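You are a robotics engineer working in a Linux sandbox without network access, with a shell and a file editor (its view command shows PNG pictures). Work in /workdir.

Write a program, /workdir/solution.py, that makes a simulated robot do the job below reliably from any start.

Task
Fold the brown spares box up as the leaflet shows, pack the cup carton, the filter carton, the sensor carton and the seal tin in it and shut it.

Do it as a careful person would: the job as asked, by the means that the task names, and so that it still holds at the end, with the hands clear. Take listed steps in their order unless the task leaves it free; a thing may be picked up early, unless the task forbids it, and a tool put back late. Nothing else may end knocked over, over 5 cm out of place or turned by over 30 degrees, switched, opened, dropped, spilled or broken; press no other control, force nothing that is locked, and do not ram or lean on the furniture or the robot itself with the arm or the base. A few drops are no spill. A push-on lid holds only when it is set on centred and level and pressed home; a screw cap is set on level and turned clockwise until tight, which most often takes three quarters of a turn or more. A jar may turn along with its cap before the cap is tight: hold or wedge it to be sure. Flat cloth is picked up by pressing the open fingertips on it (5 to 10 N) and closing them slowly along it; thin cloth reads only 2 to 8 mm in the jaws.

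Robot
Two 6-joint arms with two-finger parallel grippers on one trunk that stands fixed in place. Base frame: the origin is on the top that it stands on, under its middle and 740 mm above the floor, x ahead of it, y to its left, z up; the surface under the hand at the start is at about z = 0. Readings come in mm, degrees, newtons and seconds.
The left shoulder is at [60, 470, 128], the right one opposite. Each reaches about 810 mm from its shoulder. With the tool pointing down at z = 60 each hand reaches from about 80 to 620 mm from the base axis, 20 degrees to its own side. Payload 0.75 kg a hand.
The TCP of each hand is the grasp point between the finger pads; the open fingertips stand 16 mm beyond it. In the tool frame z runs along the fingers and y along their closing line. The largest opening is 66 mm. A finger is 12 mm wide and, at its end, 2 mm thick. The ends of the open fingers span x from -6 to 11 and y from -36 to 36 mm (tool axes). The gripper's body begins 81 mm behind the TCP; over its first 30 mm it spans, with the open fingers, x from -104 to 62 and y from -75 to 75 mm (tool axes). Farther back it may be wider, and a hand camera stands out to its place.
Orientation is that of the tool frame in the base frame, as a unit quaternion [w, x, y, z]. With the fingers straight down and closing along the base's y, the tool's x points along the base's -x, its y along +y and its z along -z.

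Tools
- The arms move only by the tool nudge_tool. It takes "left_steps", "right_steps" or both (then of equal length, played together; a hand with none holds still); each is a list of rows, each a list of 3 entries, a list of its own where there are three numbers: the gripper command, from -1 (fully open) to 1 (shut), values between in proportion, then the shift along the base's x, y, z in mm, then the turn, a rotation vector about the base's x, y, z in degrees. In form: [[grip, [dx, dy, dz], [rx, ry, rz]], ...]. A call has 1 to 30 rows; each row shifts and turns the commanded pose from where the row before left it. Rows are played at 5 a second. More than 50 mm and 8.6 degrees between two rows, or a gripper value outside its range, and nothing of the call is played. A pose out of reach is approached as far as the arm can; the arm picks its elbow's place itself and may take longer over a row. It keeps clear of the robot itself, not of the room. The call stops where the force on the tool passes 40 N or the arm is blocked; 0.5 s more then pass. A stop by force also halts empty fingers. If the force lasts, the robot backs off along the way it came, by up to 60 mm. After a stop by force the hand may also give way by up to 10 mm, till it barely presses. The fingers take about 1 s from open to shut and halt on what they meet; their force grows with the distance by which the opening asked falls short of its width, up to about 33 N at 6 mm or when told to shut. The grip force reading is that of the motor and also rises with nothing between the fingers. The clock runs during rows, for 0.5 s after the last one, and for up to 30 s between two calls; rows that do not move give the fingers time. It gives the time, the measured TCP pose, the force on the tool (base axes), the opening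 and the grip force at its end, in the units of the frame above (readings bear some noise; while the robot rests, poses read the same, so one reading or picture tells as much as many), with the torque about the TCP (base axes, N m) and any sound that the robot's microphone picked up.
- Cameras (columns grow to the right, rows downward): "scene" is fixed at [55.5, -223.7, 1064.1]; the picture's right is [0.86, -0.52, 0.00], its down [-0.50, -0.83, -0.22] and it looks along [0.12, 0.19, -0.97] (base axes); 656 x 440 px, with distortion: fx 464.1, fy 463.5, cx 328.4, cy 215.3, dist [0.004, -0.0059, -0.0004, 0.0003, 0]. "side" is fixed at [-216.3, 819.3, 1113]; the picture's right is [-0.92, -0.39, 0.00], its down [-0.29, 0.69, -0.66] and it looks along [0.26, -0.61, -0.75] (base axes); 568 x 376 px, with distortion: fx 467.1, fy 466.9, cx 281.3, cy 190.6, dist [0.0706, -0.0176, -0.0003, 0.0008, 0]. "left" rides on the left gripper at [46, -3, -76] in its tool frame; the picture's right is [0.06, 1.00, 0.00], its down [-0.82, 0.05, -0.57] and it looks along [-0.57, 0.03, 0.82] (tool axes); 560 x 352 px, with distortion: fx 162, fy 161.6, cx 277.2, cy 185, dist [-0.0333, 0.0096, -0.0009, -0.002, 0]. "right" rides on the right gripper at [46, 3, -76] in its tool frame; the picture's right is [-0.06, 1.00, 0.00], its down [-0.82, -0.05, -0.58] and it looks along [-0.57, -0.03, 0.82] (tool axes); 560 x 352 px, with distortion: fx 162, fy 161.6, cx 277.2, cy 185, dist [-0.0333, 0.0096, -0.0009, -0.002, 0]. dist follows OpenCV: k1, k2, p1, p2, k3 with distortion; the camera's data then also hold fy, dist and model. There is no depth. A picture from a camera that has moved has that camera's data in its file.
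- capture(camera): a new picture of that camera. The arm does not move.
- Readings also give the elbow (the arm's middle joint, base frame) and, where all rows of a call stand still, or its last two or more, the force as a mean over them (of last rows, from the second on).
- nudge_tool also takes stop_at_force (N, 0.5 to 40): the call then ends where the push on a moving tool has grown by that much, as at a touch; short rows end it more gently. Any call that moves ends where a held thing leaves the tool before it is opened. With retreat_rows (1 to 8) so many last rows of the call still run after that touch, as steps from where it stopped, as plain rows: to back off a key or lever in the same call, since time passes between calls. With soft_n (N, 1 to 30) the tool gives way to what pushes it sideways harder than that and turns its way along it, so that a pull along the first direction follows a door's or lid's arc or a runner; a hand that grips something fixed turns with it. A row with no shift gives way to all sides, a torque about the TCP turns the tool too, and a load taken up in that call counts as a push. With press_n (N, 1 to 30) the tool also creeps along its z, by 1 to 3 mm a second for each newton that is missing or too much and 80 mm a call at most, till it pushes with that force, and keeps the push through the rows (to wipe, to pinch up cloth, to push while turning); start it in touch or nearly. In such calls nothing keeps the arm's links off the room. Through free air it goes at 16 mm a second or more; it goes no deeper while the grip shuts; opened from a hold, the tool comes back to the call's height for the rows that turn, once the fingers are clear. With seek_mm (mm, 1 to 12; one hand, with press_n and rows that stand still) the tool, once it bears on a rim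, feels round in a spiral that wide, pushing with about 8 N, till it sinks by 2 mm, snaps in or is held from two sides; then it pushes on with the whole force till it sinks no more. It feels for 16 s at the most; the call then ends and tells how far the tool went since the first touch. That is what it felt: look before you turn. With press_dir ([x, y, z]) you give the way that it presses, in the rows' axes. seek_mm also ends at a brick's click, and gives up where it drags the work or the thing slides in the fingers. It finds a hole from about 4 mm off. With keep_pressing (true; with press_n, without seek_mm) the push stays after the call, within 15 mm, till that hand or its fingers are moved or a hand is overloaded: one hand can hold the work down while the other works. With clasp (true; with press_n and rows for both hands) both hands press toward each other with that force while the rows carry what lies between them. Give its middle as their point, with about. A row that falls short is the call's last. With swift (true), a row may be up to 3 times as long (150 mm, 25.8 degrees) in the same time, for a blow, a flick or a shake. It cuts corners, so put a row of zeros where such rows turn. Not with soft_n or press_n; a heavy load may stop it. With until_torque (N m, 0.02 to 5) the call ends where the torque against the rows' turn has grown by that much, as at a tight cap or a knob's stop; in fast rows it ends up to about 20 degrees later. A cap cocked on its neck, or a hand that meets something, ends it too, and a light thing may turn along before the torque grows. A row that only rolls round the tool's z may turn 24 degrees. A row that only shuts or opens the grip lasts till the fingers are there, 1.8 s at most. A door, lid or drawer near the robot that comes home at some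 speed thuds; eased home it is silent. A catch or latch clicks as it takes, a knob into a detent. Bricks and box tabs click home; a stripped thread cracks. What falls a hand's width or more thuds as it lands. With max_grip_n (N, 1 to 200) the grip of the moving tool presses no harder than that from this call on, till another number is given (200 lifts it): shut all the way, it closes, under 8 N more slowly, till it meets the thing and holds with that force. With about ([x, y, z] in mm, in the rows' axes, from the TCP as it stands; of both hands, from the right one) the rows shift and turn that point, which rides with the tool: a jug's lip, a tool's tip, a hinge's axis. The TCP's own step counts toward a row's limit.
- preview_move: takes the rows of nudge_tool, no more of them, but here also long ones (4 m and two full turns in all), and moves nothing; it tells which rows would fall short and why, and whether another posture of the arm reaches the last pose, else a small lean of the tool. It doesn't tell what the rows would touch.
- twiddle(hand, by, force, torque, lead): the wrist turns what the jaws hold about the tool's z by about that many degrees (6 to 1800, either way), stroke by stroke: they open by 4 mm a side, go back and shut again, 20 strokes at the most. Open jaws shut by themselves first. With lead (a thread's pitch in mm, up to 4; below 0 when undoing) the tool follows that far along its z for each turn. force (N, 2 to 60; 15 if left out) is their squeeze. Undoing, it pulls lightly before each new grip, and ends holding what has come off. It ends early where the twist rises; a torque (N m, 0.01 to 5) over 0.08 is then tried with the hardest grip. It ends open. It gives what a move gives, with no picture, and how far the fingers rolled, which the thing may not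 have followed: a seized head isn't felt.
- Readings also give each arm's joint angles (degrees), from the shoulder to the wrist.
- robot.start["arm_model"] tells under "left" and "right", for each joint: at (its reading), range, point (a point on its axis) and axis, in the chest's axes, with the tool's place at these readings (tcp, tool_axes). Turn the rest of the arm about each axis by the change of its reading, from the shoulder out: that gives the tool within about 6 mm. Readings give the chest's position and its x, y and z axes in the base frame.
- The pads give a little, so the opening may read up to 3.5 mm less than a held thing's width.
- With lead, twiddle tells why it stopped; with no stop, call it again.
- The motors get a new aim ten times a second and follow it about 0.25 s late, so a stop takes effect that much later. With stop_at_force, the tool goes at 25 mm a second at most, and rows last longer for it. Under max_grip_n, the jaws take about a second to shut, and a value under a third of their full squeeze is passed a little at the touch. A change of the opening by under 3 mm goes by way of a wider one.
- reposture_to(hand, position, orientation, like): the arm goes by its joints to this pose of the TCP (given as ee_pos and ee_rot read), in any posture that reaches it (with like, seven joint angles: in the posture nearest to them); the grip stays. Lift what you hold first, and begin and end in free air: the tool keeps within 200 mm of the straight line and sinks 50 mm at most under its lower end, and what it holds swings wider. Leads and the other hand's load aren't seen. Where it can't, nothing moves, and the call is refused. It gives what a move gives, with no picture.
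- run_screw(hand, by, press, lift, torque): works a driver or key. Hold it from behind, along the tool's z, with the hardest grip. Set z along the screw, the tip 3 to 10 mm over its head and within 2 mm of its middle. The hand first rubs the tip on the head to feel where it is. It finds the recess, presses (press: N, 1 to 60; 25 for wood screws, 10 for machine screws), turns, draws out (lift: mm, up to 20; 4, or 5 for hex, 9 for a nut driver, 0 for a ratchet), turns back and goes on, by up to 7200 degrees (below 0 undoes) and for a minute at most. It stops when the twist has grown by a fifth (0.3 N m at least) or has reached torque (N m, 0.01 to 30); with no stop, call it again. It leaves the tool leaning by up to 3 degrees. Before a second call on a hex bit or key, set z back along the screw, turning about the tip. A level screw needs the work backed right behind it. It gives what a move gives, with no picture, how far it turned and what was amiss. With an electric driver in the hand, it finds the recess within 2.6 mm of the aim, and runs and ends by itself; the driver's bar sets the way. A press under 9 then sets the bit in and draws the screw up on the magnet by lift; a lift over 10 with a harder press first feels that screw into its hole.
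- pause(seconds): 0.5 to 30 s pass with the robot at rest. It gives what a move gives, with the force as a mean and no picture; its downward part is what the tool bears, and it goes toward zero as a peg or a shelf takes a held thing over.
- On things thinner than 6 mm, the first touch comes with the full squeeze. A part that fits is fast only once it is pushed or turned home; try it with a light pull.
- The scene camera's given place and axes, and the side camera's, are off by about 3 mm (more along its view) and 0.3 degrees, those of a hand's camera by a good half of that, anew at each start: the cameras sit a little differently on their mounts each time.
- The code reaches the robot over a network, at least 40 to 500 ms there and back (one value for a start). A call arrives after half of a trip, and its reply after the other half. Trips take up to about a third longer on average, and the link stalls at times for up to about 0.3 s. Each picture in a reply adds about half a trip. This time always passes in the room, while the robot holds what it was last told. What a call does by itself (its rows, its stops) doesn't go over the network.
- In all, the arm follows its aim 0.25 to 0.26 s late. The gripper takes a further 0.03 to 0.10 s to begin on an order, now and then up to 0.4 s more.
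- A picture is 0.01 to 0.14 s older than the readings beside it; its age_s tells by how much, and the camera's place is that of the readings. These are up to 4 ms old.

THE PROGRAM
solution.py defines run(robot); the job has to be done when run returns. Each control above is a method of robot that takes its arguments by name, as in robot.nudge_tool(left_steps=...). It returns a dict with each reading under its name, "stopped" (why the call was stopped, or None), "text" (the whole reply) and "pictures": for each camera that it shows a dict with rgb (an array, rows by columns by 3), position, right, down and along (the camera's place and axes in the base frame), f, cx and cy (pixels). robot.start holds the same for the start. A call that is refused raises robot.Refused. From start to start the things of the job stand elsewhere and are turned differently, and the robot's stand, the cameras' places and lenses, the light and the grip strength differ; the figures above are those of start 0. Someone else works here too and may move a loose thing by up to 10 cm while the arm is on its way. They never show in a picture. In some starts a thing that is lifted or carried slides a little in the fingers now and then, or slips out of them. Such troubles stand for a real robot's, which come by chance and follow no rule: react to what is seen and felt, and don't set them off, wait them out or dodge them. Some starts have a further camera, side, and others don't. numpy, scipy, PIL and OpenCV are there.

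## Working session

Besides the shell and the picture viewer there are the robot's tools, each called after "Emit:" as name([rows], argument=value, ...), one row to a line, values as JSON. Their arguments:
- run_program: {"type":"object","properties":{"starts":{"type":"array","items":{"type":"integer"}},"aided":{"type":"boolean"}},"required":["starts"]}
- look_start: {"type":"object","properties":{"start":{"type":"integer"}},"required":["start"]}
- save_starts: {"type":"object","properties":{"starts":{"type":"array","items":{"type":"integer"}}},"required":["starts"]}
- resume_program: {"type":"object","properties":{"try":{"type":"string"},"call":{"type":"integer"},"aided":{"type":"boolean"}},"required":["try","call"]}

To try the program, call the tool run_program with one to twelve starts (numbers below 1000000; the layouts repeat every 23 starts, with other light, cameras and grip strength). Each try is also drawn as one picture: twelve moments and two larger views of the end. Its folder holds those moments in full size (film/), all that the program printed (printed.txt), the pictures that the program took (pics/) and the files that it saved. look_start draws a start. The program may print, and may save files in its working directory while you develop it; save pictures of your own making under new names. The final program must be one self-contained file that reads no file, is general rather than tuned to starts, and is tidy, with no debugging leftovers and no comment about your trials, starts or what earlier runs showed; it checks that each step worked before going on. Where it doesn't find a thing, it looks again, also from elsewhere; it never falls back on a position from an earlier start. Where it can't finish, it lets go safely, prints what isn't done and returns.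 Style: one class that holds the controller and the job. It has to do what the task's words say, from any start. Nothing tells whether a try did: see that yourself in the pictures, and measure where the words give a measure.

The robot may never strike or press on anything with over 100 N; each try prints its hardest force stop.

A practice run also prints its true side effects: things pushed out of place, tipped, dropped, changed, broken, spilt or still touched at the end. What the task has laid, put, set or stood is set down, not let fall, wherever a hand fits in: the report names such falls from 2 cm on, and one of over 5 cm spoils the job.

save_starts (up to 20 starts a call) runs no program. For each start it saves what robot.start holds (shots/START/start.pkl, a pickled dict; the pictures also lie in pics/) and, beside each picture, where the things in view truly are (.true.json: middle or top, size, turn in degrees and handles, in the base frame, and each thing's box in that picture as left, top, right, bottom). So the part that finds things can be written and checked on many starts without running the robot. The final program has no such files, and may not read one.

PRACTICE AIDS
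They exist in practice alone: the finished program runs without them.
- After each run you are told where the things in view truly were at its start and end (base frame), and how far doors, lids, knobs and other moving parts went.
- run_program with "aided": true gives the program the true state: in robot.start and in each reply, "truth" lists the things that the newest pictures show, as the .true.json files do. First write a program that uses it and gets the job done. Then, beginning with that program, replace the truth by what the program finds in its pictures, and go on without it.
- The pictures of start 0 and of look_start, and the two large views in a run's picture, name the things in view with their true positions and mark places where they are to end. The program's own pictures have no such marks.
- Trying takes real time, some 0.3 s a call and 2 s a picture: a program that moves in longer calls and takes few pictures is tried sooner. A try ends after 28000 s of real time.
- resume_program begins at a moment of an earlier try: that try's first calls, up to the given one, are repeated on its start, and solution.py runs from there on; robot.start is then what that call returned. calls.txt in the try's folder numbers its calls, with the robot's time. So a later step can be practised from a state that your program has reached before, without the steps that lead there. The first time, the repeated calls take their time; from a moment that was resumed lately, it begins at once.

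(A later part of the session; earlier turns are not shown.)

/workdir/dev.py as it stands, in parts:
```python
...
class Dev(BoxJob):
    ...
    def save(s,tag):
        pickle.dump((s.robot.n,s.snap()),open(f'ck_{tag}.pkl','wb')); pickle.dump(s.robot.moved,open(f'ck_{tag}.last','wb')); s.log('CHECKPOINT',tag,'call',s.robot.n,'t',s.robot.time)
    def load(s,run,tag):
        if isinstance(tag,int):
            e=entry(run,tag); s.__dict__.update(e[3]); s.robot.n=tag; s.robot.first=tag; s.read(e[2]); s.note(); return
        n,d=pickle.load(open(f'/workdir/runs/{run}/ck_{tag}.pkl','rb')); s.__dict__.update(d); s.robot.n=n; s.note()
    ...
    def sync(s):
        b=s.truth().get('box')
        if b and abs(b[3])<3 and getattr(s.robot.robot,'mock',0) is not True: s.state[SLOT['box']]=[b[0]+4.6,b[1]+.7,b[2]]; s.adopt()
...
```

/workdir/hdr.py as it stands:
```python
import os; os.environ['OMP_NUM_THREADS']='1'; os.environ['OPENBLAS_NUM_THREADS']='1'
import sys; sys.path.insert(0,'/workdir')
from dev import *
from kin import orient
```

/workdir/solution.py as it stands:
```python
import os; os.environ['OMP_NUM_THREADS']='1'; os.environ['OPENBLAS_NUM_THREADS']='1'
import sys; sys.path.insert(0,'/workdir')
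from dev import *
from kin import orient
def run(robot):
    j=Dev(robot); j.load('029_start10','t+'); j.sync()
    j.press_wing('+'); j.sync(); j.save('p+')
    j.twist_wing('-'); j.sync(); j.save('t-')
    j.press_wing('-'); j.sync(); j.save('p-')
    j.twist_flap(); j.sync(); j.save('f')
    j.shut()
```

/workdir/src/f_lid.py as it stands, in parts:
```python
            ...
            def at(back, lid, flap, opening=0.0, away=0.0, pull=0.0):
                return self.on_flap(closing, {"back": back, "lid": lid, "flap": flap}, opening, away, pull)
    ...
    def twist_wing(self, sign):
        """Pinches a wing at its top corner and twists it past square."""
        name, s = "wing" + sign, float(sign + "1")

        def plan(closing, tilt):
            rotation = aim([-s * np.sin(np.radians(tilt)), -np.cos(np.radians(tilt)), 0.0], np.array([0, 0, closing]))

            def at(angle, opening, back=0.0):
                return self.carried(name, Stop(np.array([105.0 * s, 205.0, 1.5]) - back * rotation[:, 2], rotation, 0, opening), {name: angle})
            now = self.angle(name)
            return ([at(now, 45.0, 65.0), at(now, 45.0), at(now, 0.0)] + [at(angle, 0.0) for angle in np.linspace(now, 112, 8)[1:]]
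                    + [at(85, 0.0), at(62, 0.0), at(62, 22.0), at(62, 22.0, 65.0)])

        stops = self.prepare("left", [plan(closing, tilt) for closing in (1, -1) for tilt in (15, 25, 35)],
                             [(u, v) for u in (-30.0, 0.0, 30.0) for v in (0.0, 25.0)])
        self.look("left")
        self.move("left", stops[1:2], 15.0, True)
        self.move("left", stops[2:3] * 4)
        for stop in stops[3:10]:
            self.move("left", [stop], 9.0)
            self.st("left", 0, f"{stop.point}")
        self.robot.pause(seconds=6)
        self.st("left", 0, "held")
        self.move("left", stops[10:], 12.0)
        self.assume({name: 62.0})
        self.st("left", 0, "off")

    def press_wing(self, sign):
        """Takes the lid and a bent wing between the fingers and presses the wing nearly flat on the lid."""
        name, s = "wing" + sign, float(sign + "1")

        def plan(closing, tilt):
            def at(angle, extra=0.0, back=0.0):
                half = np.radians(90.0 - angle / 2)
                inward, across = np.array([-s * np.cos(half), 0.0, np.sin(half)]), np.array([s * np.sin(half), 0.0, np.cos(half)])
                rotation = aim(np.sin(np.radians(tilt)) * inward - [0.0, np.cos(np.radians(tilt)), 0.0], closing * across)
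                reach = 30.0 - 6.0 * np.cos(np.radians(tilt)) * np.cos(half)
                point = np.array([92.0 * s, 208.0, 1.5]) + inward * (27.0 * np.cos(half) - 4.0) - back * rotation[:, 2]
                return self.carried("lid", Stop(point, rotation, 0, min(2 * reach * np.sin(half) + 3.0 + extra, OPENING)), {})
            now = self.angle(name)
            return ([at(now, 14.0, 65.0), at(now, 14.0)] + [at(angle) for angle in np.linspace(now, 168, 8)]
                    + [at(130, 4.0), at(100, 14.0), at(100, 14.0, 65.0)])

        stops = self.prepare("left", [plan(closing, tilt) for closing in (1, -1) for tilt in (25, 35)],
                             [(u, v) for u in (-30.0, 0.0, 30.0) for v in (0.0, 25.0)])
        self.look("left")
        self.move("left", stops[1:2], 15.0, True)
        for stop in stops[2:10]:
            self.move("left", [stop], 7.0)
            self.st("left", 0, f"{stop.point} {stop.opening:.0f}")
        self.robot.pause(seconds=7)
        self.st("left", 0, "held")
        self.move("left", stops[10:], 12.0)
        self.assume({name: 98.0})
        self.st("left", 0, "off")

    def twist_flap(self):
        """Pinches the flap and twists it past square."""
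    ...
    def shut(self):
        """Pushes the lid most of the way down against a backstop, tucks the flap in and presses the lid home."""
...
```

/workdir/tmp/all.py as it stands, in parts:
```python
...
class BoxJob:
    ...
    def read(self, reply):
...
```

```bash
cd /workdir; python3 - <<'E'
s=open('src/f_lid.py').read()
s=s.replace("[105.0 * s, 205.0, 1.5]","[116.0 * s, 213.0, 1.5]").replace("np.linspace(now, 112, 8)[1:]","np.linspace(now, 143, 8)[1:]")
s=s.replace("[at(85, 0.0), at(62, 0.0), at(62, 22.0), at(62, 22.0, 65.0)]","[at(110, 0.0), at(82, 0.0), at(82, 22.0), at(82, 22.0, 50.0)]").replace("for tilt in (15, 25, 35)]","for tilt in (28, 36, 45)]").replace("{name: 62.0}","{name: 82.0}")
s=s.replace("at(now, 45.0, 65.0), at(now, 45.0)","at(now, 45.0, 55.0), at(now, 45.0)")
s=s.replace("for tilt in (25, 35)]","for tilt in (33, 42)]").replace("at(now, 14.0, 65.0), at(now, 14.0)","at(now, 16.0, 55.0), at(now, 16.0)").replace("at(100, 14.0, 65.0)","at(100, 14.0, 55.0)")
open('src/f_lid.py','w').write(s)
E
cat hdr.py - > solution.py <<'E'
def run(robot):
    j=Dev(robot); j.load('030_start10','p+'); j.sync()
    j.twist_wing('-'); j.sync(); j.save('t-')
    j.press_wing('-'); j.sync(); j.save('p-')
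    j.twist_flap(); j.sync(); j.save('f')
    j.shut()
E
python3 mock.py 030_start10 p+ 2>&1 | tail -1; grep -E "plan |pole|CLOSE arms|hold " tmp/mock/out.txt | cut -c1-150
```

```text
mock ok, calls 73 time 183
[264] hold right 25.0 None
[276] hold right 26.0 None
[288] hold right 25.0 (array([30. , 10. ,  4.5]), array([ -9.9,  23.9, -96.6]), array([-44.7,  85.6,  25.8]))
[307] hold left 26.0 None
[311] hold right 25.0 None
[324] hold left 26.0 None
```

```bash
cd /workdir; ls; wc -l src/*.py dev.py; cat solution.py | tail -40
```

```text
__pycache__
dev.py
exp1.py
hdr.py
kin.py
mock.py
pics
res.sh
runs
shots
solution.py
src
start0
tmp
tools.py
  137 src/a_head.py
  217 src/b_arm.py
  200 src/c_see.py
  167 src/d_room.py
  185 src/e_fold.py
  215 src/f_lid.py
  153 dev.py
 1274 total
import os; os.environ['OMP_NUM_THREADS']='1'; os.environ['OPENBLAS_NUM_THREADS']='1'
import sys; sys.path.insert(0,'/workdir')
from dev import *
from kin import orient
def run(robot):
    j=Dev(robot); j.load('030_start10','p+'); j.sync()
    j.twist_wing('-'); j.sync(); j.save('t-')
    j.press_wing('-'); j.sync(); j.save('p-')
    j.twist_flap(); j.sync(); j.save('f')
    j.shut()
```

```bash
cd /workdir; cat src/a_head.py src/b_arm.py src/c_see.py
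```

```text
"""Folds the brown spares box as its leaflet shows, packs the four spares in it and shuts it.

Everything is worked out in a frame in which the lid of the flat blank points to the left arm;
where it points to the right arm, readings, pictures and commands are mirrored.
Box frame: origin under the middle of the floor, x across the box, y toward the lid, z up.
"""
import re
from collections import namedtuple
from itertools import product

import cv2
import numpy as np
from scipy.ndimage import map_coordinates
from scipy.spatial.distance import cdist
from scipy.spatial.transform import Rotation

HANDS = ("left", "right")
OTHER = {"left": "right", "right": "left"}
SIGN = {"left": -1, "right": 1}
MIRROR = np.diag([1.0, -1.0, 1.0])
FLANGE = np.array([[0.0, 0.0, 1.0], [0.0, 1.0, 0.0], [-1.0, 0.0, 0.0]])
LIMITS = np.radians([[-170, 170], [-50, 66], [24, 174], [-170, 170], [14, 122], [-170, 170]])
SLACK = np.radians([3.0, 3.0, 4.0, 4.0, 7.0, 4.0])
UPRIGHT = np.radians([0.0, 0.0, 90.0, 0.0, 80.0, 0.0])
REST = np.radians([52.0, -6.0, 84.0, 0.0, 95.0, 0.0])
OPENING = 66.0
TIP = np.array([3.4, 0.0, 16.0])
STIFFNESS = np.array([115.0, 360.0, 290.0, 60.0, 140.0, 30.0])
LAG = np.array([[0.2, -0.05, 0.2, 0.2, 0.2, 0.25], [-0.2, -0.75, -0.95, -0.2, -0.4, -0.1]])

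# Balls (x, y, z, radius) in the tool frame that enclose a finger, from its inner face, and the rest of the hand.
FINGER = np.array([[3, 2, 11, 5], [2, 4, 0, 9], [0, 9, -20, 14], [0, 15, -42, 21], [0, 16, -64, 23]], float)
PALM = np.array([[x, y, -92, 22] for x in (-22, 17) for y in (-57, -20, 20, 57)]
                + [[50, 0, -84, 16], [-60, 0, -118, 30], [-95, 0, -124, 32]]
                + [[0, 0, z, 40] for z in (-130, -165, -200)], float)
CARD = 3.0

# name: (parent, first end of the crease, second end, the rest of the outline), all on the flat blank.
# Going from the first end to the second, the panel lies to the left, so a positive turn lifts it.
PANELS = {
    "floor": (None, (-96.5, -71.5), (96.5, -71.5), [(96.5, 71.5), (-96.5, 71.5)]),
    "front": ("floor", (97.0, -71.5), (-97.0, -71.5), [(-97.0, -120.0), (97.0, -120.0)]),
    "rim": ("front", (93.5, -120.0), (-93.5, -120.0), [(-93.2, -126.7), (93.2, -126.7)]),
    "inner": ("rim", (93.2, -126.7), (-93.2, -126.7), [(-90.5, -172.0), (90.5, -172.0)]),
    "back": ("floor", (-96.0, 71.5), (96.0, 71.5), [(96.0, 119.5), (-96.0, 119.5)]),
    "lid": ("back", (-92.0, 119.5), (92.0, 119.5), [(92.0, 252.8), (-92.0, 252.8)]),
    "flap": ("lid", (-87.0, 252.8), (87.0, 252.8), [(75.0, 292.5), (-75.0, 292.5)]),
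    "side+": ("floor", (96.5, 68.5), (96.5, -68.5), [(144.7, -68.5), (144.7, 68.5)]),
    "front ear+": ("side+", (142.3, -68.5), (100.0, -68.5), [(100.0, -128.3), (132.5, -128.3), (142.3, -107.0)]),
    "back ear+": ("side+", (100.0, 68.5), (142.3, 68.5), [(142.3, 103.0), (133.5, 123.5), (100.0, 123.5)]),
    "wing+": ("lid", (92.0, 244.5), (92.0, 125.5),
              [(101.0, 128.5), (112.0, 139.0), (123.0, 153.0), (132.5, 168.0), (132.5, 229.5)]),
}
PANELS.update({
    name[:-1] + "-": (parent.replace("+", "-"), (-b[0], b[1]), (-a[0], a[1]), [(-x, y) for x, y in rest[::-1]])
    for name, (parent, a, b, rest) in PANELS.items() if name.endswith("+")})
CREASES = [name for name in PANELS if name != "floor"]

# Layout of the estimated state. An arm: joint offsets, shift and turn of its foot, sag of three
# joints, shift and turn of its camera. A fixed camera: shift and turn. The box: x, y, yaw. (mm, degrees)
SPREAD = {
    "left": [1.0, 1.0, 1.0, 3.0, 2.0, 2.0, 3.0, 3.0, 1.5, 0.4, 0.4, 0.2, 0.3, 0.4, 0.2, 1.5, 1.5, 1.5, 0.2, 0.2, 0.2],
    "scene": [3.0, 3.0, 5.0, 0.35, 0.35, 0.35],
    "box": [100.0, 100.0, 30.0],
}
SPREAD.update(right=SPREAD["left"], side=SPREAD["scene"], **{name: [0.3] for name in CREASES})
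SLOT = {}
for _name, _spread in SPREAD.items():
    _first = sum(len(v) for v in SLOT.values())
    SLOT[_name] = np.arange(_first, _first + len(_spread))


def turn(vector):
    """Rotation matrix of a rotation vector in degrees."""
    return cv2.Rodrigues(np.radians(np.asarray(vector, float)))[0]


def turn_of(matrix):
    """Rotation vector in degrees of a rotation matrix."""
    return Rotation.from_matrix(matrix).as_rotvec(degrees=True)


def about(axis, angle):
    """Rotation matrix about the x, y or z axis (0, 1, 2) by an angle in radians."""
    c, s = np.cos(angle), np.sin(angle)
    if axis == 0:
        return np.array([[1, 0, 0], [0, c, -s], [0, s, c]])
    if axis == 1:
        return np.array([[c, 0, s], [0, 1, 0], [-s, 0, c]])
    return np.array([[c, -s, 0], [s, c, 0], [0, 0, 1]])


def unit(vector):
    vector = np.asarray(vector, float)
    return vector / (np.linalg.norm(vector, axis=-1, keepdims=True) + 1e-12)


def aim(along, closing):
    """Tool orientation with the fingers along one direction and their closing line nearest another."""
    z = unit(along)
    y = unit(closing - np.dot(closing, z) * z)
    return np.array([np.cross(y, z), y, z]).T


def lean(across, along, closing):
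    """Orientation of a tool that points down, its body leaning toward +x and +y by these angles."""
    return aim([-np.tan(np.radians(across)), -np.tan(np.radians(along)), -1.0], np.asarray(closing, float))


Stop = namedtuple("Stop", "point rotation finger opening push", defaults=[(0.0, 0.0, 0.0)])


class Trouble(Exception):
    """A step that cannot be carried out."""


class BoxJob:
    """The controller of both arms, the estimate of where everything is, and the job itself."""

    def __init__(self, robot):
        self.robot = robot
        self.mirrored = False
        spread = np.concatenate([SPREAD[name] for name in SLOT])
        self.state = np.zeros(len(spread))
        self.cover = np.diag(spread ** 2)
        self.joints, self.width, self.force = {}, {}, {}
        self.order, self.goal = {}, {}
        self.grip = {hand: OPENING for hand in HANDS}
        self.way = {hand: np.zeros(6) for hand in HANDS}
        self.lead = {hand: np.zeros(6) for hand in HANDS}
        self.lag = {hand: LAG.copy() for hand in HANDS}
        self.pushing = {hand: np.zeros(3) for hand in HANDS}
        self.heard = []
        self.holding = {}
        self.leaflet = None
        self.edges = self.edge_points()
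        self.read(robot.start)

    # ------------------------------------------------------------------ kinematics

    @staticmethod
    def chain(hand, q):
        """Nominal pose of the TCP, with a point on each joint's axis and the axes."""
        s = SIGN[hand]
        shoulder = np.array([60.0, -470.0 * s, 128.0])
        r1 = about(2, s * q[0])
        r2 = r1 @ about(1, q[1])
        r3 = r2 @ about(1, q[2] - np.pi / 2)
        r4 = r3 @ about(0, s * q[3])
        r5 = r4 @ about(1, q[4])
        elbow = shoulder + r2 @ [60.0, 0.0, 300.0]
        wrist = elbow + 300.0 * r3[:, 0]
        points = np.array([shoulder, shoulder, elbow, wrist, wrist, wrist])
        axes = np.array([s * r1[:, 2], r1[:, 1], r1[:, 1], s * r3[:, 0], r4[:, 1], s * r5[:, 0]])
        return wrist + 200.0 * r5[:, 0], r5 @ about(0, s * q[5]) @ FLANGE, points, axes

    @staticmethod
    def inverse(hand, position, rotation, near):
        """Nominal joint angles for a pose of the TCP, with the wrist as near as may be to the given angles."""
        s = SIGN[hand]
        wrist = position - 200.0 * rotation[:, 2] - [60.0, -470.0 * s, 128.0]
        upper, crank = np.hypot(60.0, 300.0), np.arctan2(60.0, 300.0)
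        bend = np.arccos(np.clip((wrist @ wrist - upper ** 2 - 300.0 ** 2) / (600.0 * upper), -1.0, 1.0))
        waist = np.arctan2(wrist[1], wrist[0])
        lift = (np.arctan2(np.hypot(wrist[0], wrist[1]), wrist[2]) - crank
                - np.arctan2(300.0 * np.sin(bend), upper + 300.0 * np.cos(bend)))
        m = (about(2, waist) @ about(1, lift + bend + crank - np.pi / 2)).T @ rotation @ FLANGE.T
        options = [np.array([s * waist, lift, bend + crank, s * np.arctan2(k * m[1, 0], -k * m[2, 0]),
                             k * np.arccos(np.clip(m[0, 0], -1.0, 1.0)), s * np.arctan2(k * m[0, 1], k * m[0, 2])])
                   for k in (1, -1)]
        return min(options, key=lambda q: np.abs(q - near)[3:].sum())

    def moments(self, hand, q):
        """Lever of the arm's weight about each joint, as a share of what it is at full stretch."""
        position, rotation, points, axes = self.chain(hand, q)
        palm = position - 110.0 * rotation[:, 2]
        lever = np.cross(np.array([palm, (points[2] + points[3]) / 2, points[2]])[:, None] - points, [0, 0, -1.0])
        lever = (lever * axes).sum(2)
        return np.array([lever[:, 1].sum() / 1450.0, lever[:2, 2].sum() / 540.0, lever[0, 4] / 90.0])

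    def offsets(self, hand, q, state):
        mine = state[SLOT[hand]]
        offset = mine[:6].copy()
        offset[[1, 2, 4]] += mine[12:15] * self.moments(hand, q)
        foot = np.array([60.0, -470.0 * SIGN[hand], 0.0])
        rotation = turn(mine[9:12])
        return np.radians(offset), foot + mine[6:9] - rotation @ foot, rotation

    def tool(self, hand, q=None, state=None):
        """True pose of the TCP at these joint readings."""
        q = self.joints[hand] if q is None else q
        offset, shift, tilt = self.offsets(hand, q, self.state if state is None else state)
        position, rotation = self.chain(hand, q + offset)[:2]
        return shift + tilt @ position, tilt @ rotation

    def solve(self, hand, position, rotation, near):
        """Joint readings at which the TCP truly has this pose."""
        q = near
        for _ in range(2):
            offset, shift, tilt = self.offsets(hand, q, self.state)
            q = self.inverse(hand, tilt.T @ (position - shift), tilt.T @ rotation, q + offset) - offset
        return q

    @staticmethod
    def within_reach(q, slack=0.0):
        return bool(np.all(q > LIMITS[:, 0] - slack * SLACK) and np.all(q < LIMITS[:, 1] + slack * SLACK))

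    # ------------------------------------------------------------------ talking to the robot

    def real(self, hand):
        """The robot's own name for a hand or a camera."""
        return HANDS[1 - HANDS.index(hand)] if self.mirrored and hand in HANDS else hand

    def read(self, reply):
        flip = MIRROR if self.mirrored else np.eye(3)
        for hand in HANDS:
            name = self.real(hand)
            rotation = Rotation.from_quat(np.roll(reply[name + "_ee_rot"], -1)).as_matrix()
            q = np.radians(np.delete(reply[name + "_joint angles"], 2))
            position, axes_now, points, axes = self.chain(hand, q)
            slopes = np.vstack([np.cross(axes, position - points).T / 0.1, np.degrees(axes.T) / 0.14, np.degrees(np.eye(6)) / 0.11])
            misses = np.concatenate([(flip @ reply[name + "_ee_pos"] - position) / 0.1,
                                     turn_of(flip @ rotation @ flip @ axes_now.T) / 0.14, np.zeros(6)])
            self.joints[hand] = q + np.linalg.lstsq(slopes, misses, rcond=None)[0]
            self.width[hand] = reply[name + "_grip_width"]
            self.force[hand] = flip @ reply[name + "_contact_force"]
        self.heard += [line for line in reply["text"].split("\n") if "click" in line]

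    def reposture(self, hand, q):
        """Goes to these joint readings by the joints; afterwards the commanded pose is known exactly."""
        flip = MIRROR if self.mirrored else np.eye(3)
        position, rotation = self.chain(hand, q)[:2]
        quaternion = np.roll(Rotation.from_matrix(flip @ rotation @ flip).as_quat(), 1)
        self.read(self.robot.reposture_to(hand=self.real(hand), position=(flip @ position).tolist(),
                                          orientation=quaternion.tolist(),
                                          like=np.insert(np.degrees(q), 2, 0.0).tolist()))
        self.order[hand] = q.copy()
        self.goal[hand] = self.joints[hand].copy()
        self.way[hand] = np.zeros(6)

    def friction(self, hand, q, way):
        """By how much each joint's command has to lead it to keep it moving this way."""
        lag = self.lag[hand].copy()
        lag[:, 1] -= np.array([0.3, 2.45]) * self.moments(hand, q)[0]
        return np.radians(lag[0] * (1 + way) / 2 + lag[1] * (1 - way) / 2)

    def yielding(self, hand, q, push):
        """By how much each joint's command has to lead it for the fingertips to push with this force."""
        position, rotation, points, axes = self.chain(hand, q)
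        torque = np.cross(axes, position + rotation @ TIP - points) @ push / 1000.0
        return torque / STIFFNESS

    def row_for(self, hand, q, opening, push):
        """The robot's rows for one entry of a track, with each joint's command leading it by its friction and by the push."""
        flip = MIRROR if self.mirrored else np.eye(3)
        lead = self.yielding(hand, q, push)
        change = np.degrees(q + lead - self.goal[hand] - self.lead[hand])
        self.way[hand] = np.clip(self.way[hand] + change / 0.06, -1.0, 1.0)
        order = q + lead + self.friction(hand, q, self.way[hand])
        before, after = self.chain(hand, self.order[hand]), self.chain(hand, order)
        shift, twist = flip @ (after[0] - before[0]), turn_of(flip @ after[1] @ before[1].T @ flip)
        parts = int(max(np.linalg.norm(shift) / 49.0, np.linalg.norm(twist) / 8.5)) + 1
        self.goal[hand], self.lead[hand], self.order[hand], self.grip[hand] = q, lead, order, opening
        return [[float(np.clip(1.0 - 2.0 * opening / OPENING, -1.0, 1.0)), (shift / parts).tolist(), (twist / parts).tolist()]] * parts

    def play(self, tracks, free=False, again=4, **options):
        """Plays tracks of (joint readings, opening, push); moves through free air teach the joints' friction."""
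        before_all = dict(self.joints)
        rows, entries = {hand: [] for hand in tracks}, []
        for index in range(max(map(len, tracks.values()))):
            new = {hand: self.row_for(hand, *track[min(index, len(track) - 1)]) for hand, track in tracks.items()}
            count = max(map(len, new.values()))
            for hand, mine in new.items():
                rows[hand] += mine + [[mine[0][0], [0.0] * 3, [0.0] * 3]] * (count - len(mine))
            entries += [index] * count
        for first in range(0, len(entries), 30):
            reply = self.robot.nudge_tool(**{self.real(hand) + "_steps": mine[first:first + 30] for hand, mine in rows.items()}, **options)
            self.read(reply)
            if reply["stopped"] or "out of reach" in reply["text"]:
                self.log("STOP", reply["stopped"] or reply["text"])
                self.order = dict(self.joints)
                if not again or "left the tool" not in str(reply["stopped"]):
                    self.goal = dict(self.joints)
                    raise Trouble(reply["stopped"] or "a pose was out of reach")
                row = re.search(r"row (\d+)", reply["stopped"])
                done = entries[min(first + (int(row[1]) if row else 30), len(entries)) - 1]
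                rest = {hand: [(self.goal[hand], self.grip[hand], self.pushing[hand])] for hand in HANDS}
< truncated lines 288-310 >
...ool(hand)
        return yaw.T @ (position + rotation @ (TIP + [0.0, finger * self.width[hand] / 2, 0.0]) - origin)

    def track(self, hand, stops, step=12.0):
        """Rows through stops of (pose, opening, push in the base frame), in straight lines of the fingertips."""
        q, opening, push = self.goal[hand], self.grip[hand], self.pushing[hand]
        position, rotation = self.tool(hand, q)
        rows = []
        for (new_position, new_rotation), new_opening, new_push in stops:
            tip, new_tip = position + rotation @ TIP, new_position + new_rotation @ TIP
            swing = turn_of(new_rotation @ rotation.T)
            count = int(max(np.linalg.norm(new_tip - tip) / step, np.linalg.norm(swing) / min(6.5, step / 2),
                            abs(new_opening - opening) / 14.0, np.linalg.norm(new_push - push) / 2.5)) + 1
            for share in np.arange(1, count + 1) / count:
                now = turn(swing * share) @ rotation
                q = self.solve(hand, tip + (new_tip - tip) * share - now @ TIP, now, q)
                if not self.within_reach(q, 1.0):
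                    raise Trouble(f"the {self.real(hand)} hand cannot reach {np.degrees(q).round()}")
                rows.append((q, opening + (new_opening - opening) * share, push + (new_push - push) * share))
            position, rotation, opening, push = new_position, new_rotation, new_opening, new_push
        self.pushing[hand] = push
        return rows

    def move(self, hand, stops, step=12.0, free=False, **options):
        """Goes through stops of (point, rotation, finger, opening, push), all in the box frame."""
        yaw = self.box_pose()[1]
        stops = [(self.place(*stop[:4]), stop.opening, yaw @ stop.push) for stop in stops]
        self.play({hand: self.track(hand, stops, step)}, free, **options)

    def swing(self, hand, start, end):
        """Joint readings for the rows that take the joints straight from one posture to another."""
        poses = [self.chain(hand, start + (end - start) * share) for share in np.linspace(0.0, 1.0, 13)]
        count = int(12 * max(max(np.linalg.norm(b[0] - a[0]) / 30.0, np.linalg.norm(turn_of(b[1] @ a[1].T)) / 6.5)
                             for a, b in zip(poses, poses[1:]))) + 1
        return [start + (end - start) * share for share in np.arange(1, count + 1) / count]

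    def settle(self, hand, tolerance=0.7, tries=3):
        """Corrects what friction has left of the last move through free air."""
        wanted = self.goal[hand]
        for _ in range(tries):
            (position, rotation), (aim_position, aim_rotation) = self.tool(hand), self.tool(hand, wanted)
            if np.linalg.norm(position + rotation @ TIP - aim_position - aim_rotation @ TIP) < tolerance:
                break
            self.goal[hand] = self.joints[hand]
            self.play({hand: [(wanted, self.grip[hand], np.zeros(3))]}, free=True)

    # ------------------------------------------------------------------ pictures

    def view_of(self, name, picture):
        """A picture with its camera's data, in the working frame."""
        rgb, cx, dist = picture["rgb"], picture["cx"], np.array(picture.get("dist", np.zeros(5)), float)
        position = np.array(picture["position"], float)
        rotation = Rotation.from_matrix(np.array([picture["right"], picture["down"], picture["along"]]).T).as_matrix()
        if self.mirrored:
            rgb, cx, dist = rgb[:, ::-1], rgb.shape[1] - 1 - cx, dist * [1, 1, 1, -1, 1]
            position, rotation = MIRROR @ position, MIRROR @ rotation @ np.diag([-1.0, 1.0, 1.0])
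        smooth = cv2.GaussianBlur(np.ascontiguousarray(rgb, np.float32), (0, 0), 0.6)
        light = smooth.mean(2)
        view = {"name": name, "rgb": smooth, "light": light, "dist": dist, "position": position, "rotation": rotation,
                "focus": np.array([picture["f"], picture.get("fy", picture["f"])]), "middle": np.array([cx, picture["cy"]]),
                "brown": (smooth[..., 0] - 0.7 * smooth[..., 1] - 0.3 * smooth[..., 2]) / (light + 20.0),
                "jolt": np.zeros(6), "joints": dict(self.joints), "width": dict(self.width)}
        if name in HANDS:
            tcp, axes = self.chain(name, self.joints[name])[:2]
            view.update(position=axes.T @ (position - tcp), rotation=axes.T @ rotation)
        return view

    def capture(self, name):
        return self.view_of(name, self.robot.capture(camera=self.real(name))["pictures"][self.real(name)])

    def camera(self, view, state=None):
        """True place and axes of the camera that took a picture."""
        state = self.state if state is None else state
        name = view["name"]
        error = state[SLOT[name]][-6:]
        position, rotation = view["position"] + error[:3], turn(error[3:]) @ view["rotation"]
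        if name in HANDS:
            tcp, axes = self.tool(name, view["joints"][name], state)
            position, rotation = tcp + axes @ position, axes @ rotation
        return position + view["jolt"][:3], turn(view["jolt"][3:]) @ rotation

    @staticmethod
    def project(view, camera, points):
        """Pixels of points; NaN for points far outside the field of view."""
        local = (points - camera[0]) @ camera[1]
        depth = np.where(local[..., 2] > 5.0, local[..., 2], np.nan)
        x, y = local[..., 0] / depth, local[..., 1] / depth
        k, r2 = view["dist"], x * x + y * y
        scale = 1.0 + k[0] * np.minimum(r2, 5.0) + k[1] * np.minimum(r2, 5.0) ** 2
        return np.stack([x * scale + 2 * k[2] * x * y + k[3] * (r2 + 2 * x * x),
                         y * scale + k[2] * (r2 + 2 * y * y) + 2 * k[3] * x * y], -1) * view["focus"] + view["middle"]

    @staticmethod
    def sample(image, pixels, outside=np.nan):
        pixels = np.nan_to_num(pixels, nan=-9.0)
        return map_coordinates(image, [pixels[..., 1], pixels[..., 0]], order=1, cval=outside)

    # ------------------------------------------------------------------ the model of the box

    @staticmethod
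    def outline(name):
        _, a, b, rest = PANELS[name]
        return np.array([a, b] + rest)

    def edge_points(self):
        """Points along every panel's outline: panel, place on the blank, outward direction."""
        panel, points, normals = [], [], []
        for index, name in enumerate(PANELS):
            corners = self.outline(name)
            for a, b in zip(corners, np.roll(corners, -1, 0)):
                length = np.linalg.norm(b - a)
                if length > 12.0:
                    along = (b - a) / length
                    for distance in np.linspace(3.0, length - 3.0, int(length / 4.5)):
                        panel.append(index)
                        points.append([*(a + along * distance), CARD / 2])
                        normals.append([along[1], -along[0], 0.0])
        return np.array(panel), np.array(points), np.array(normals)

    def frames(self, state=None, local=False):
        """For each panel the shift and rotation that take its points on the blank to where they are."""
        state = self.state if state is None else state
        frames = {"floor": (np.zeros(3), np.eye(3)) if local else self.box_pose(state)}
        for name in CREASES:
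            parent, a, b, _ = PANELS[name]
            pivot = np.array([*a, CARD / 2])
            fold = turn(unit([b[0] - a[0], b[1] - a[1], 0.0]) * state[SLOT[name][0]])
            shift, rotation = frames[parent]
            frames[name] = (shift + rotation @ (pivot - fold @ pivot), rotation @ fold)
        return frames

    def hits(self, frames, eye, targets):
        """Per panel and sight line, how far along the line from the eye to the target it is met (inf if not)."""
        reach = np.full((len(PANELS), len(targets)), np.inf)
        for index, name in enumerate(PANELS):
            shift, rotation = frames[name]
            start, lines = (eye - shift) @ rotation, (targets - eye) @ rotation
            corners = self.outline(name)
            sides = np.roll(corners, -1, 0) - corners
            normals = np.stack([sides[:, 1], -sides[:, 0]], 1)
            slopes = np.concatenate([lines[:, :2] @ normals.T, lines[:, 2:], -lines[:, 2:]], 1)
            gaps = np.concatenate([((corners - start[:2]) * normals).sum(1), [CARD - start[2], start[2]]])
            cuts = gaps / np.where(np.abs(slopes) < 1e-9, 1e-9, slopes)
            enter = np.where(slopes <= -1e-9, cuts, 0.0).max(1)
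            leave = np.where(slopes > -1e-9, cuts, np.inf).min(1)
            reach[index] = np.where(enter < leave, enter, np.inf)
        return reach

    def seen_edges(self, view, state):
        """The model's edge points that a camera sees, with their pixels, outward directions and what lies behind."""
        camera, frames = self.camera(view, state), self.frames(state)
        panel, points, normals = self.edges
        shifts = np.array([frames[name][0] for name in PANELS])[panel]
        rotations = np.array([frames[name][1] for name in PANELS])[panel]
        points = shifts + np.einsum("nij,nj->ni", rotations, points)
        normals, faces = np.einsum("nij,nj->ni", rotations, normals), rotations[:, :, 2]
        along = np.cross(faces, normals)
        across = unit(np.cross(along, points - camera[0]))
        across *= np.sign((across * normals).sum(1))[:, None]
        points = points + faces * (CARD / 2 * np.sign((across * faces).sum(1)))[:, None]
        pixels = self.project(view, camera, points)
        height, width = view["light"].shape
        keep = np.all((pixels > 2) & (pixels < [width - 3, height - 3]), 1)
        panel, points, along, across, pixels = panel[keep], points[keep], along[keep], across[keep], pixels[keep]
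        grain = np.linalg.norm(points - camera[0], axis=1)[:, None] / view["focus"][0]
        behind = self.hits(frames, camera[0], points + across * np.maximum(2.0 * grain, 1.5)).min(0)
        tangent = unit(self.project(view, camera, points + along) - pixels)
        outward = np.stack([tangent[:, 1], -tangent[:, 0]], 1)
        outward *= np.sign(((self.project(view, camera, points + across) - pixels) * outward).sum(1))[:, None]
        return {"panel": panel, "points": points, "pixels": pixels, "outward": outward, "behind": behind,
                "camera": camera, "frames": frames}

    def edge_offsets(self, view, edges, radius):
        """How far out along its normal the card truly ends at each edge point, and whether that was seen."""
        steps = np.arange(-radius - 1.5, radius + 1.6, 0.5)
        lines = edges["pixels"][:, None] + steps[None, :, None] * edges["outward"][:, None]
        brown, light = self.sample(view["brown"], lines), self.sample(view["light"], lines, 0.0)
        drop = np.nan_to_num(brown[:, :-6] - brown[:, 6:])
        drop[np.minimum(light[:, :-6], light[:, 6:]) < 62.0] = 0.0
        best = drop.argmax(1)
        found = (drop.max(1) > 0.08) & (best > 0) & (best < drop.shape[1] - 1) & np.isinf(edges["behind"])
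        best, rows = np.clip(best, 1, drop.shape[1] - 2), np.arange(len(best))
        a, b, c = drop[rows, best - 1], drop[rows, best], drop[rows, best + 1]
        return steps[3:-3][best] + 0.25 * (a - c) / np.minimum(a - 2 * b + c, -1e-6), found

    def edge_slopes(self, view, edges, state):
        """Change of each edge point's pixel along its normal with the state, and with a jolt of the camera."""
        camera, points, frames = edges["camera"], edges["points"], edges["frames"]
        slope = np.stack([((self.project(view, camera, points + 0.1 * axis) - edges["pixels"]) * edges["outward"]).sum(1)
                          for axis in np.eye(3)], 1) / 0.1
        by_camera = -np.concatenate([slope, np.radians(np.cross(points - camera[0], slope))], 1)
        by_state = np.zeros((len(points), len(state)))
        for index in SLOT[view["name"]]:
            moved = self.camera(view, state + 0.01 * (np.arange(len(state)) == index))
            by_state[:, index] = by_camera @ np.concatenate([moved[0] - camera[0], turn_of(moved[1] @ camera[1].T)]) / 0.01
        by_state[:, SLOT["box"][:2]] = slope[:, :2]
        by_state[:, SLOT["box"][2]] = np.radians(np.cross(points - frames["floor"][0], slope))[:, 2]
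        for index, name in enumerate(PANELS):
            mine = edges["panel"] == index
            while name != "floor":
                parent, a, b, _ = PANELS[name]
                shift, rotation = frames[name]
                lever = np.cross(points[mine] - shift - rotation @ [*a, CARD / 2], slope[mine])
                by_state[mine, SLOT[name][0]] = np.radians(lever @ rotation @ unit([b[0] - a[0], b[1] - a[1], 0.0]))
                name = parent
        return by_state, by_camera

    def fit(self, views, radii=(8, 5, 3, 2)):
        """Fits the state to the card's edges in these pictures. Gives the share of its edges that matched."""
        size = len(self.state)
        total = size + 6 * len(views)
        prior = np.zeros((total, total))
        prior[:size, :size] = np.linalg.inv(self.cover)
        jolts = [[0.7] * 3 + [0.15] * 3 if view["name"] in HANDS else [0.5] * 3 + [0.02] * 3 for view in views]
        prior[size:, size:] = np.diag(1.0 / np.ravel(jolts) ** 2)
        change = np.zeros(total)
        for radius in radii:
            slopes, offsets, expected = [], [], 0
            state = self.state + change[:size]
            for index, view in enumerate(views):
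                view["jolt"] = change[size + 6 * index:size + 6 * index + 6]
                edges = self.seen_edges(view, state)
                offset, found = self.edge_offsets(view, edges, radius)
                by_state, by_camera = self.edge_slopes(view, edges, state)
                slope = np.zeros((len(offset), total))
                slope[:, :size], slope[:, size + 6 * index:size + 6 * index + 6] = by_state, by_camera
                slopes.append(slope[found])
                offsets.append(offset[found])
                view["matched"] = (edges, offset, found)
            slope, offset = np.nan_to_num(np.concatenate(slopes)), np.concatenate(offsets)
            step, noise = np.zeros(total), max(1.0, radius / 2.5)
            for scale in (3.0, 2.0, 1.5, 1.0, 1.0, 1.0):
                weight = 1.0 / (1.0 + ((offset - slope @ step) / (scale * noise)) ** 2) ** 2 / (1.3 * noise) ** 2
                information = prior + slope.T @ (slope * weight[:, None])
                step = np.linalg.solve(information, slope.T @ (weight * offset) - prior @ change)
            change += step
        self.state = self.state + change[:size]
        self.cover = np.linalg.inv(information)[:size, :size]
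        return int((np.abs(offset - slope @ step) < 1.0).sum())

    def loosen(self, **spreads):
        """Allows for things having moved."""
        for name, spread in spreads.items():
            slot = SLOT[name]
            self.cover[slot, slot] += np.square(spread)
```

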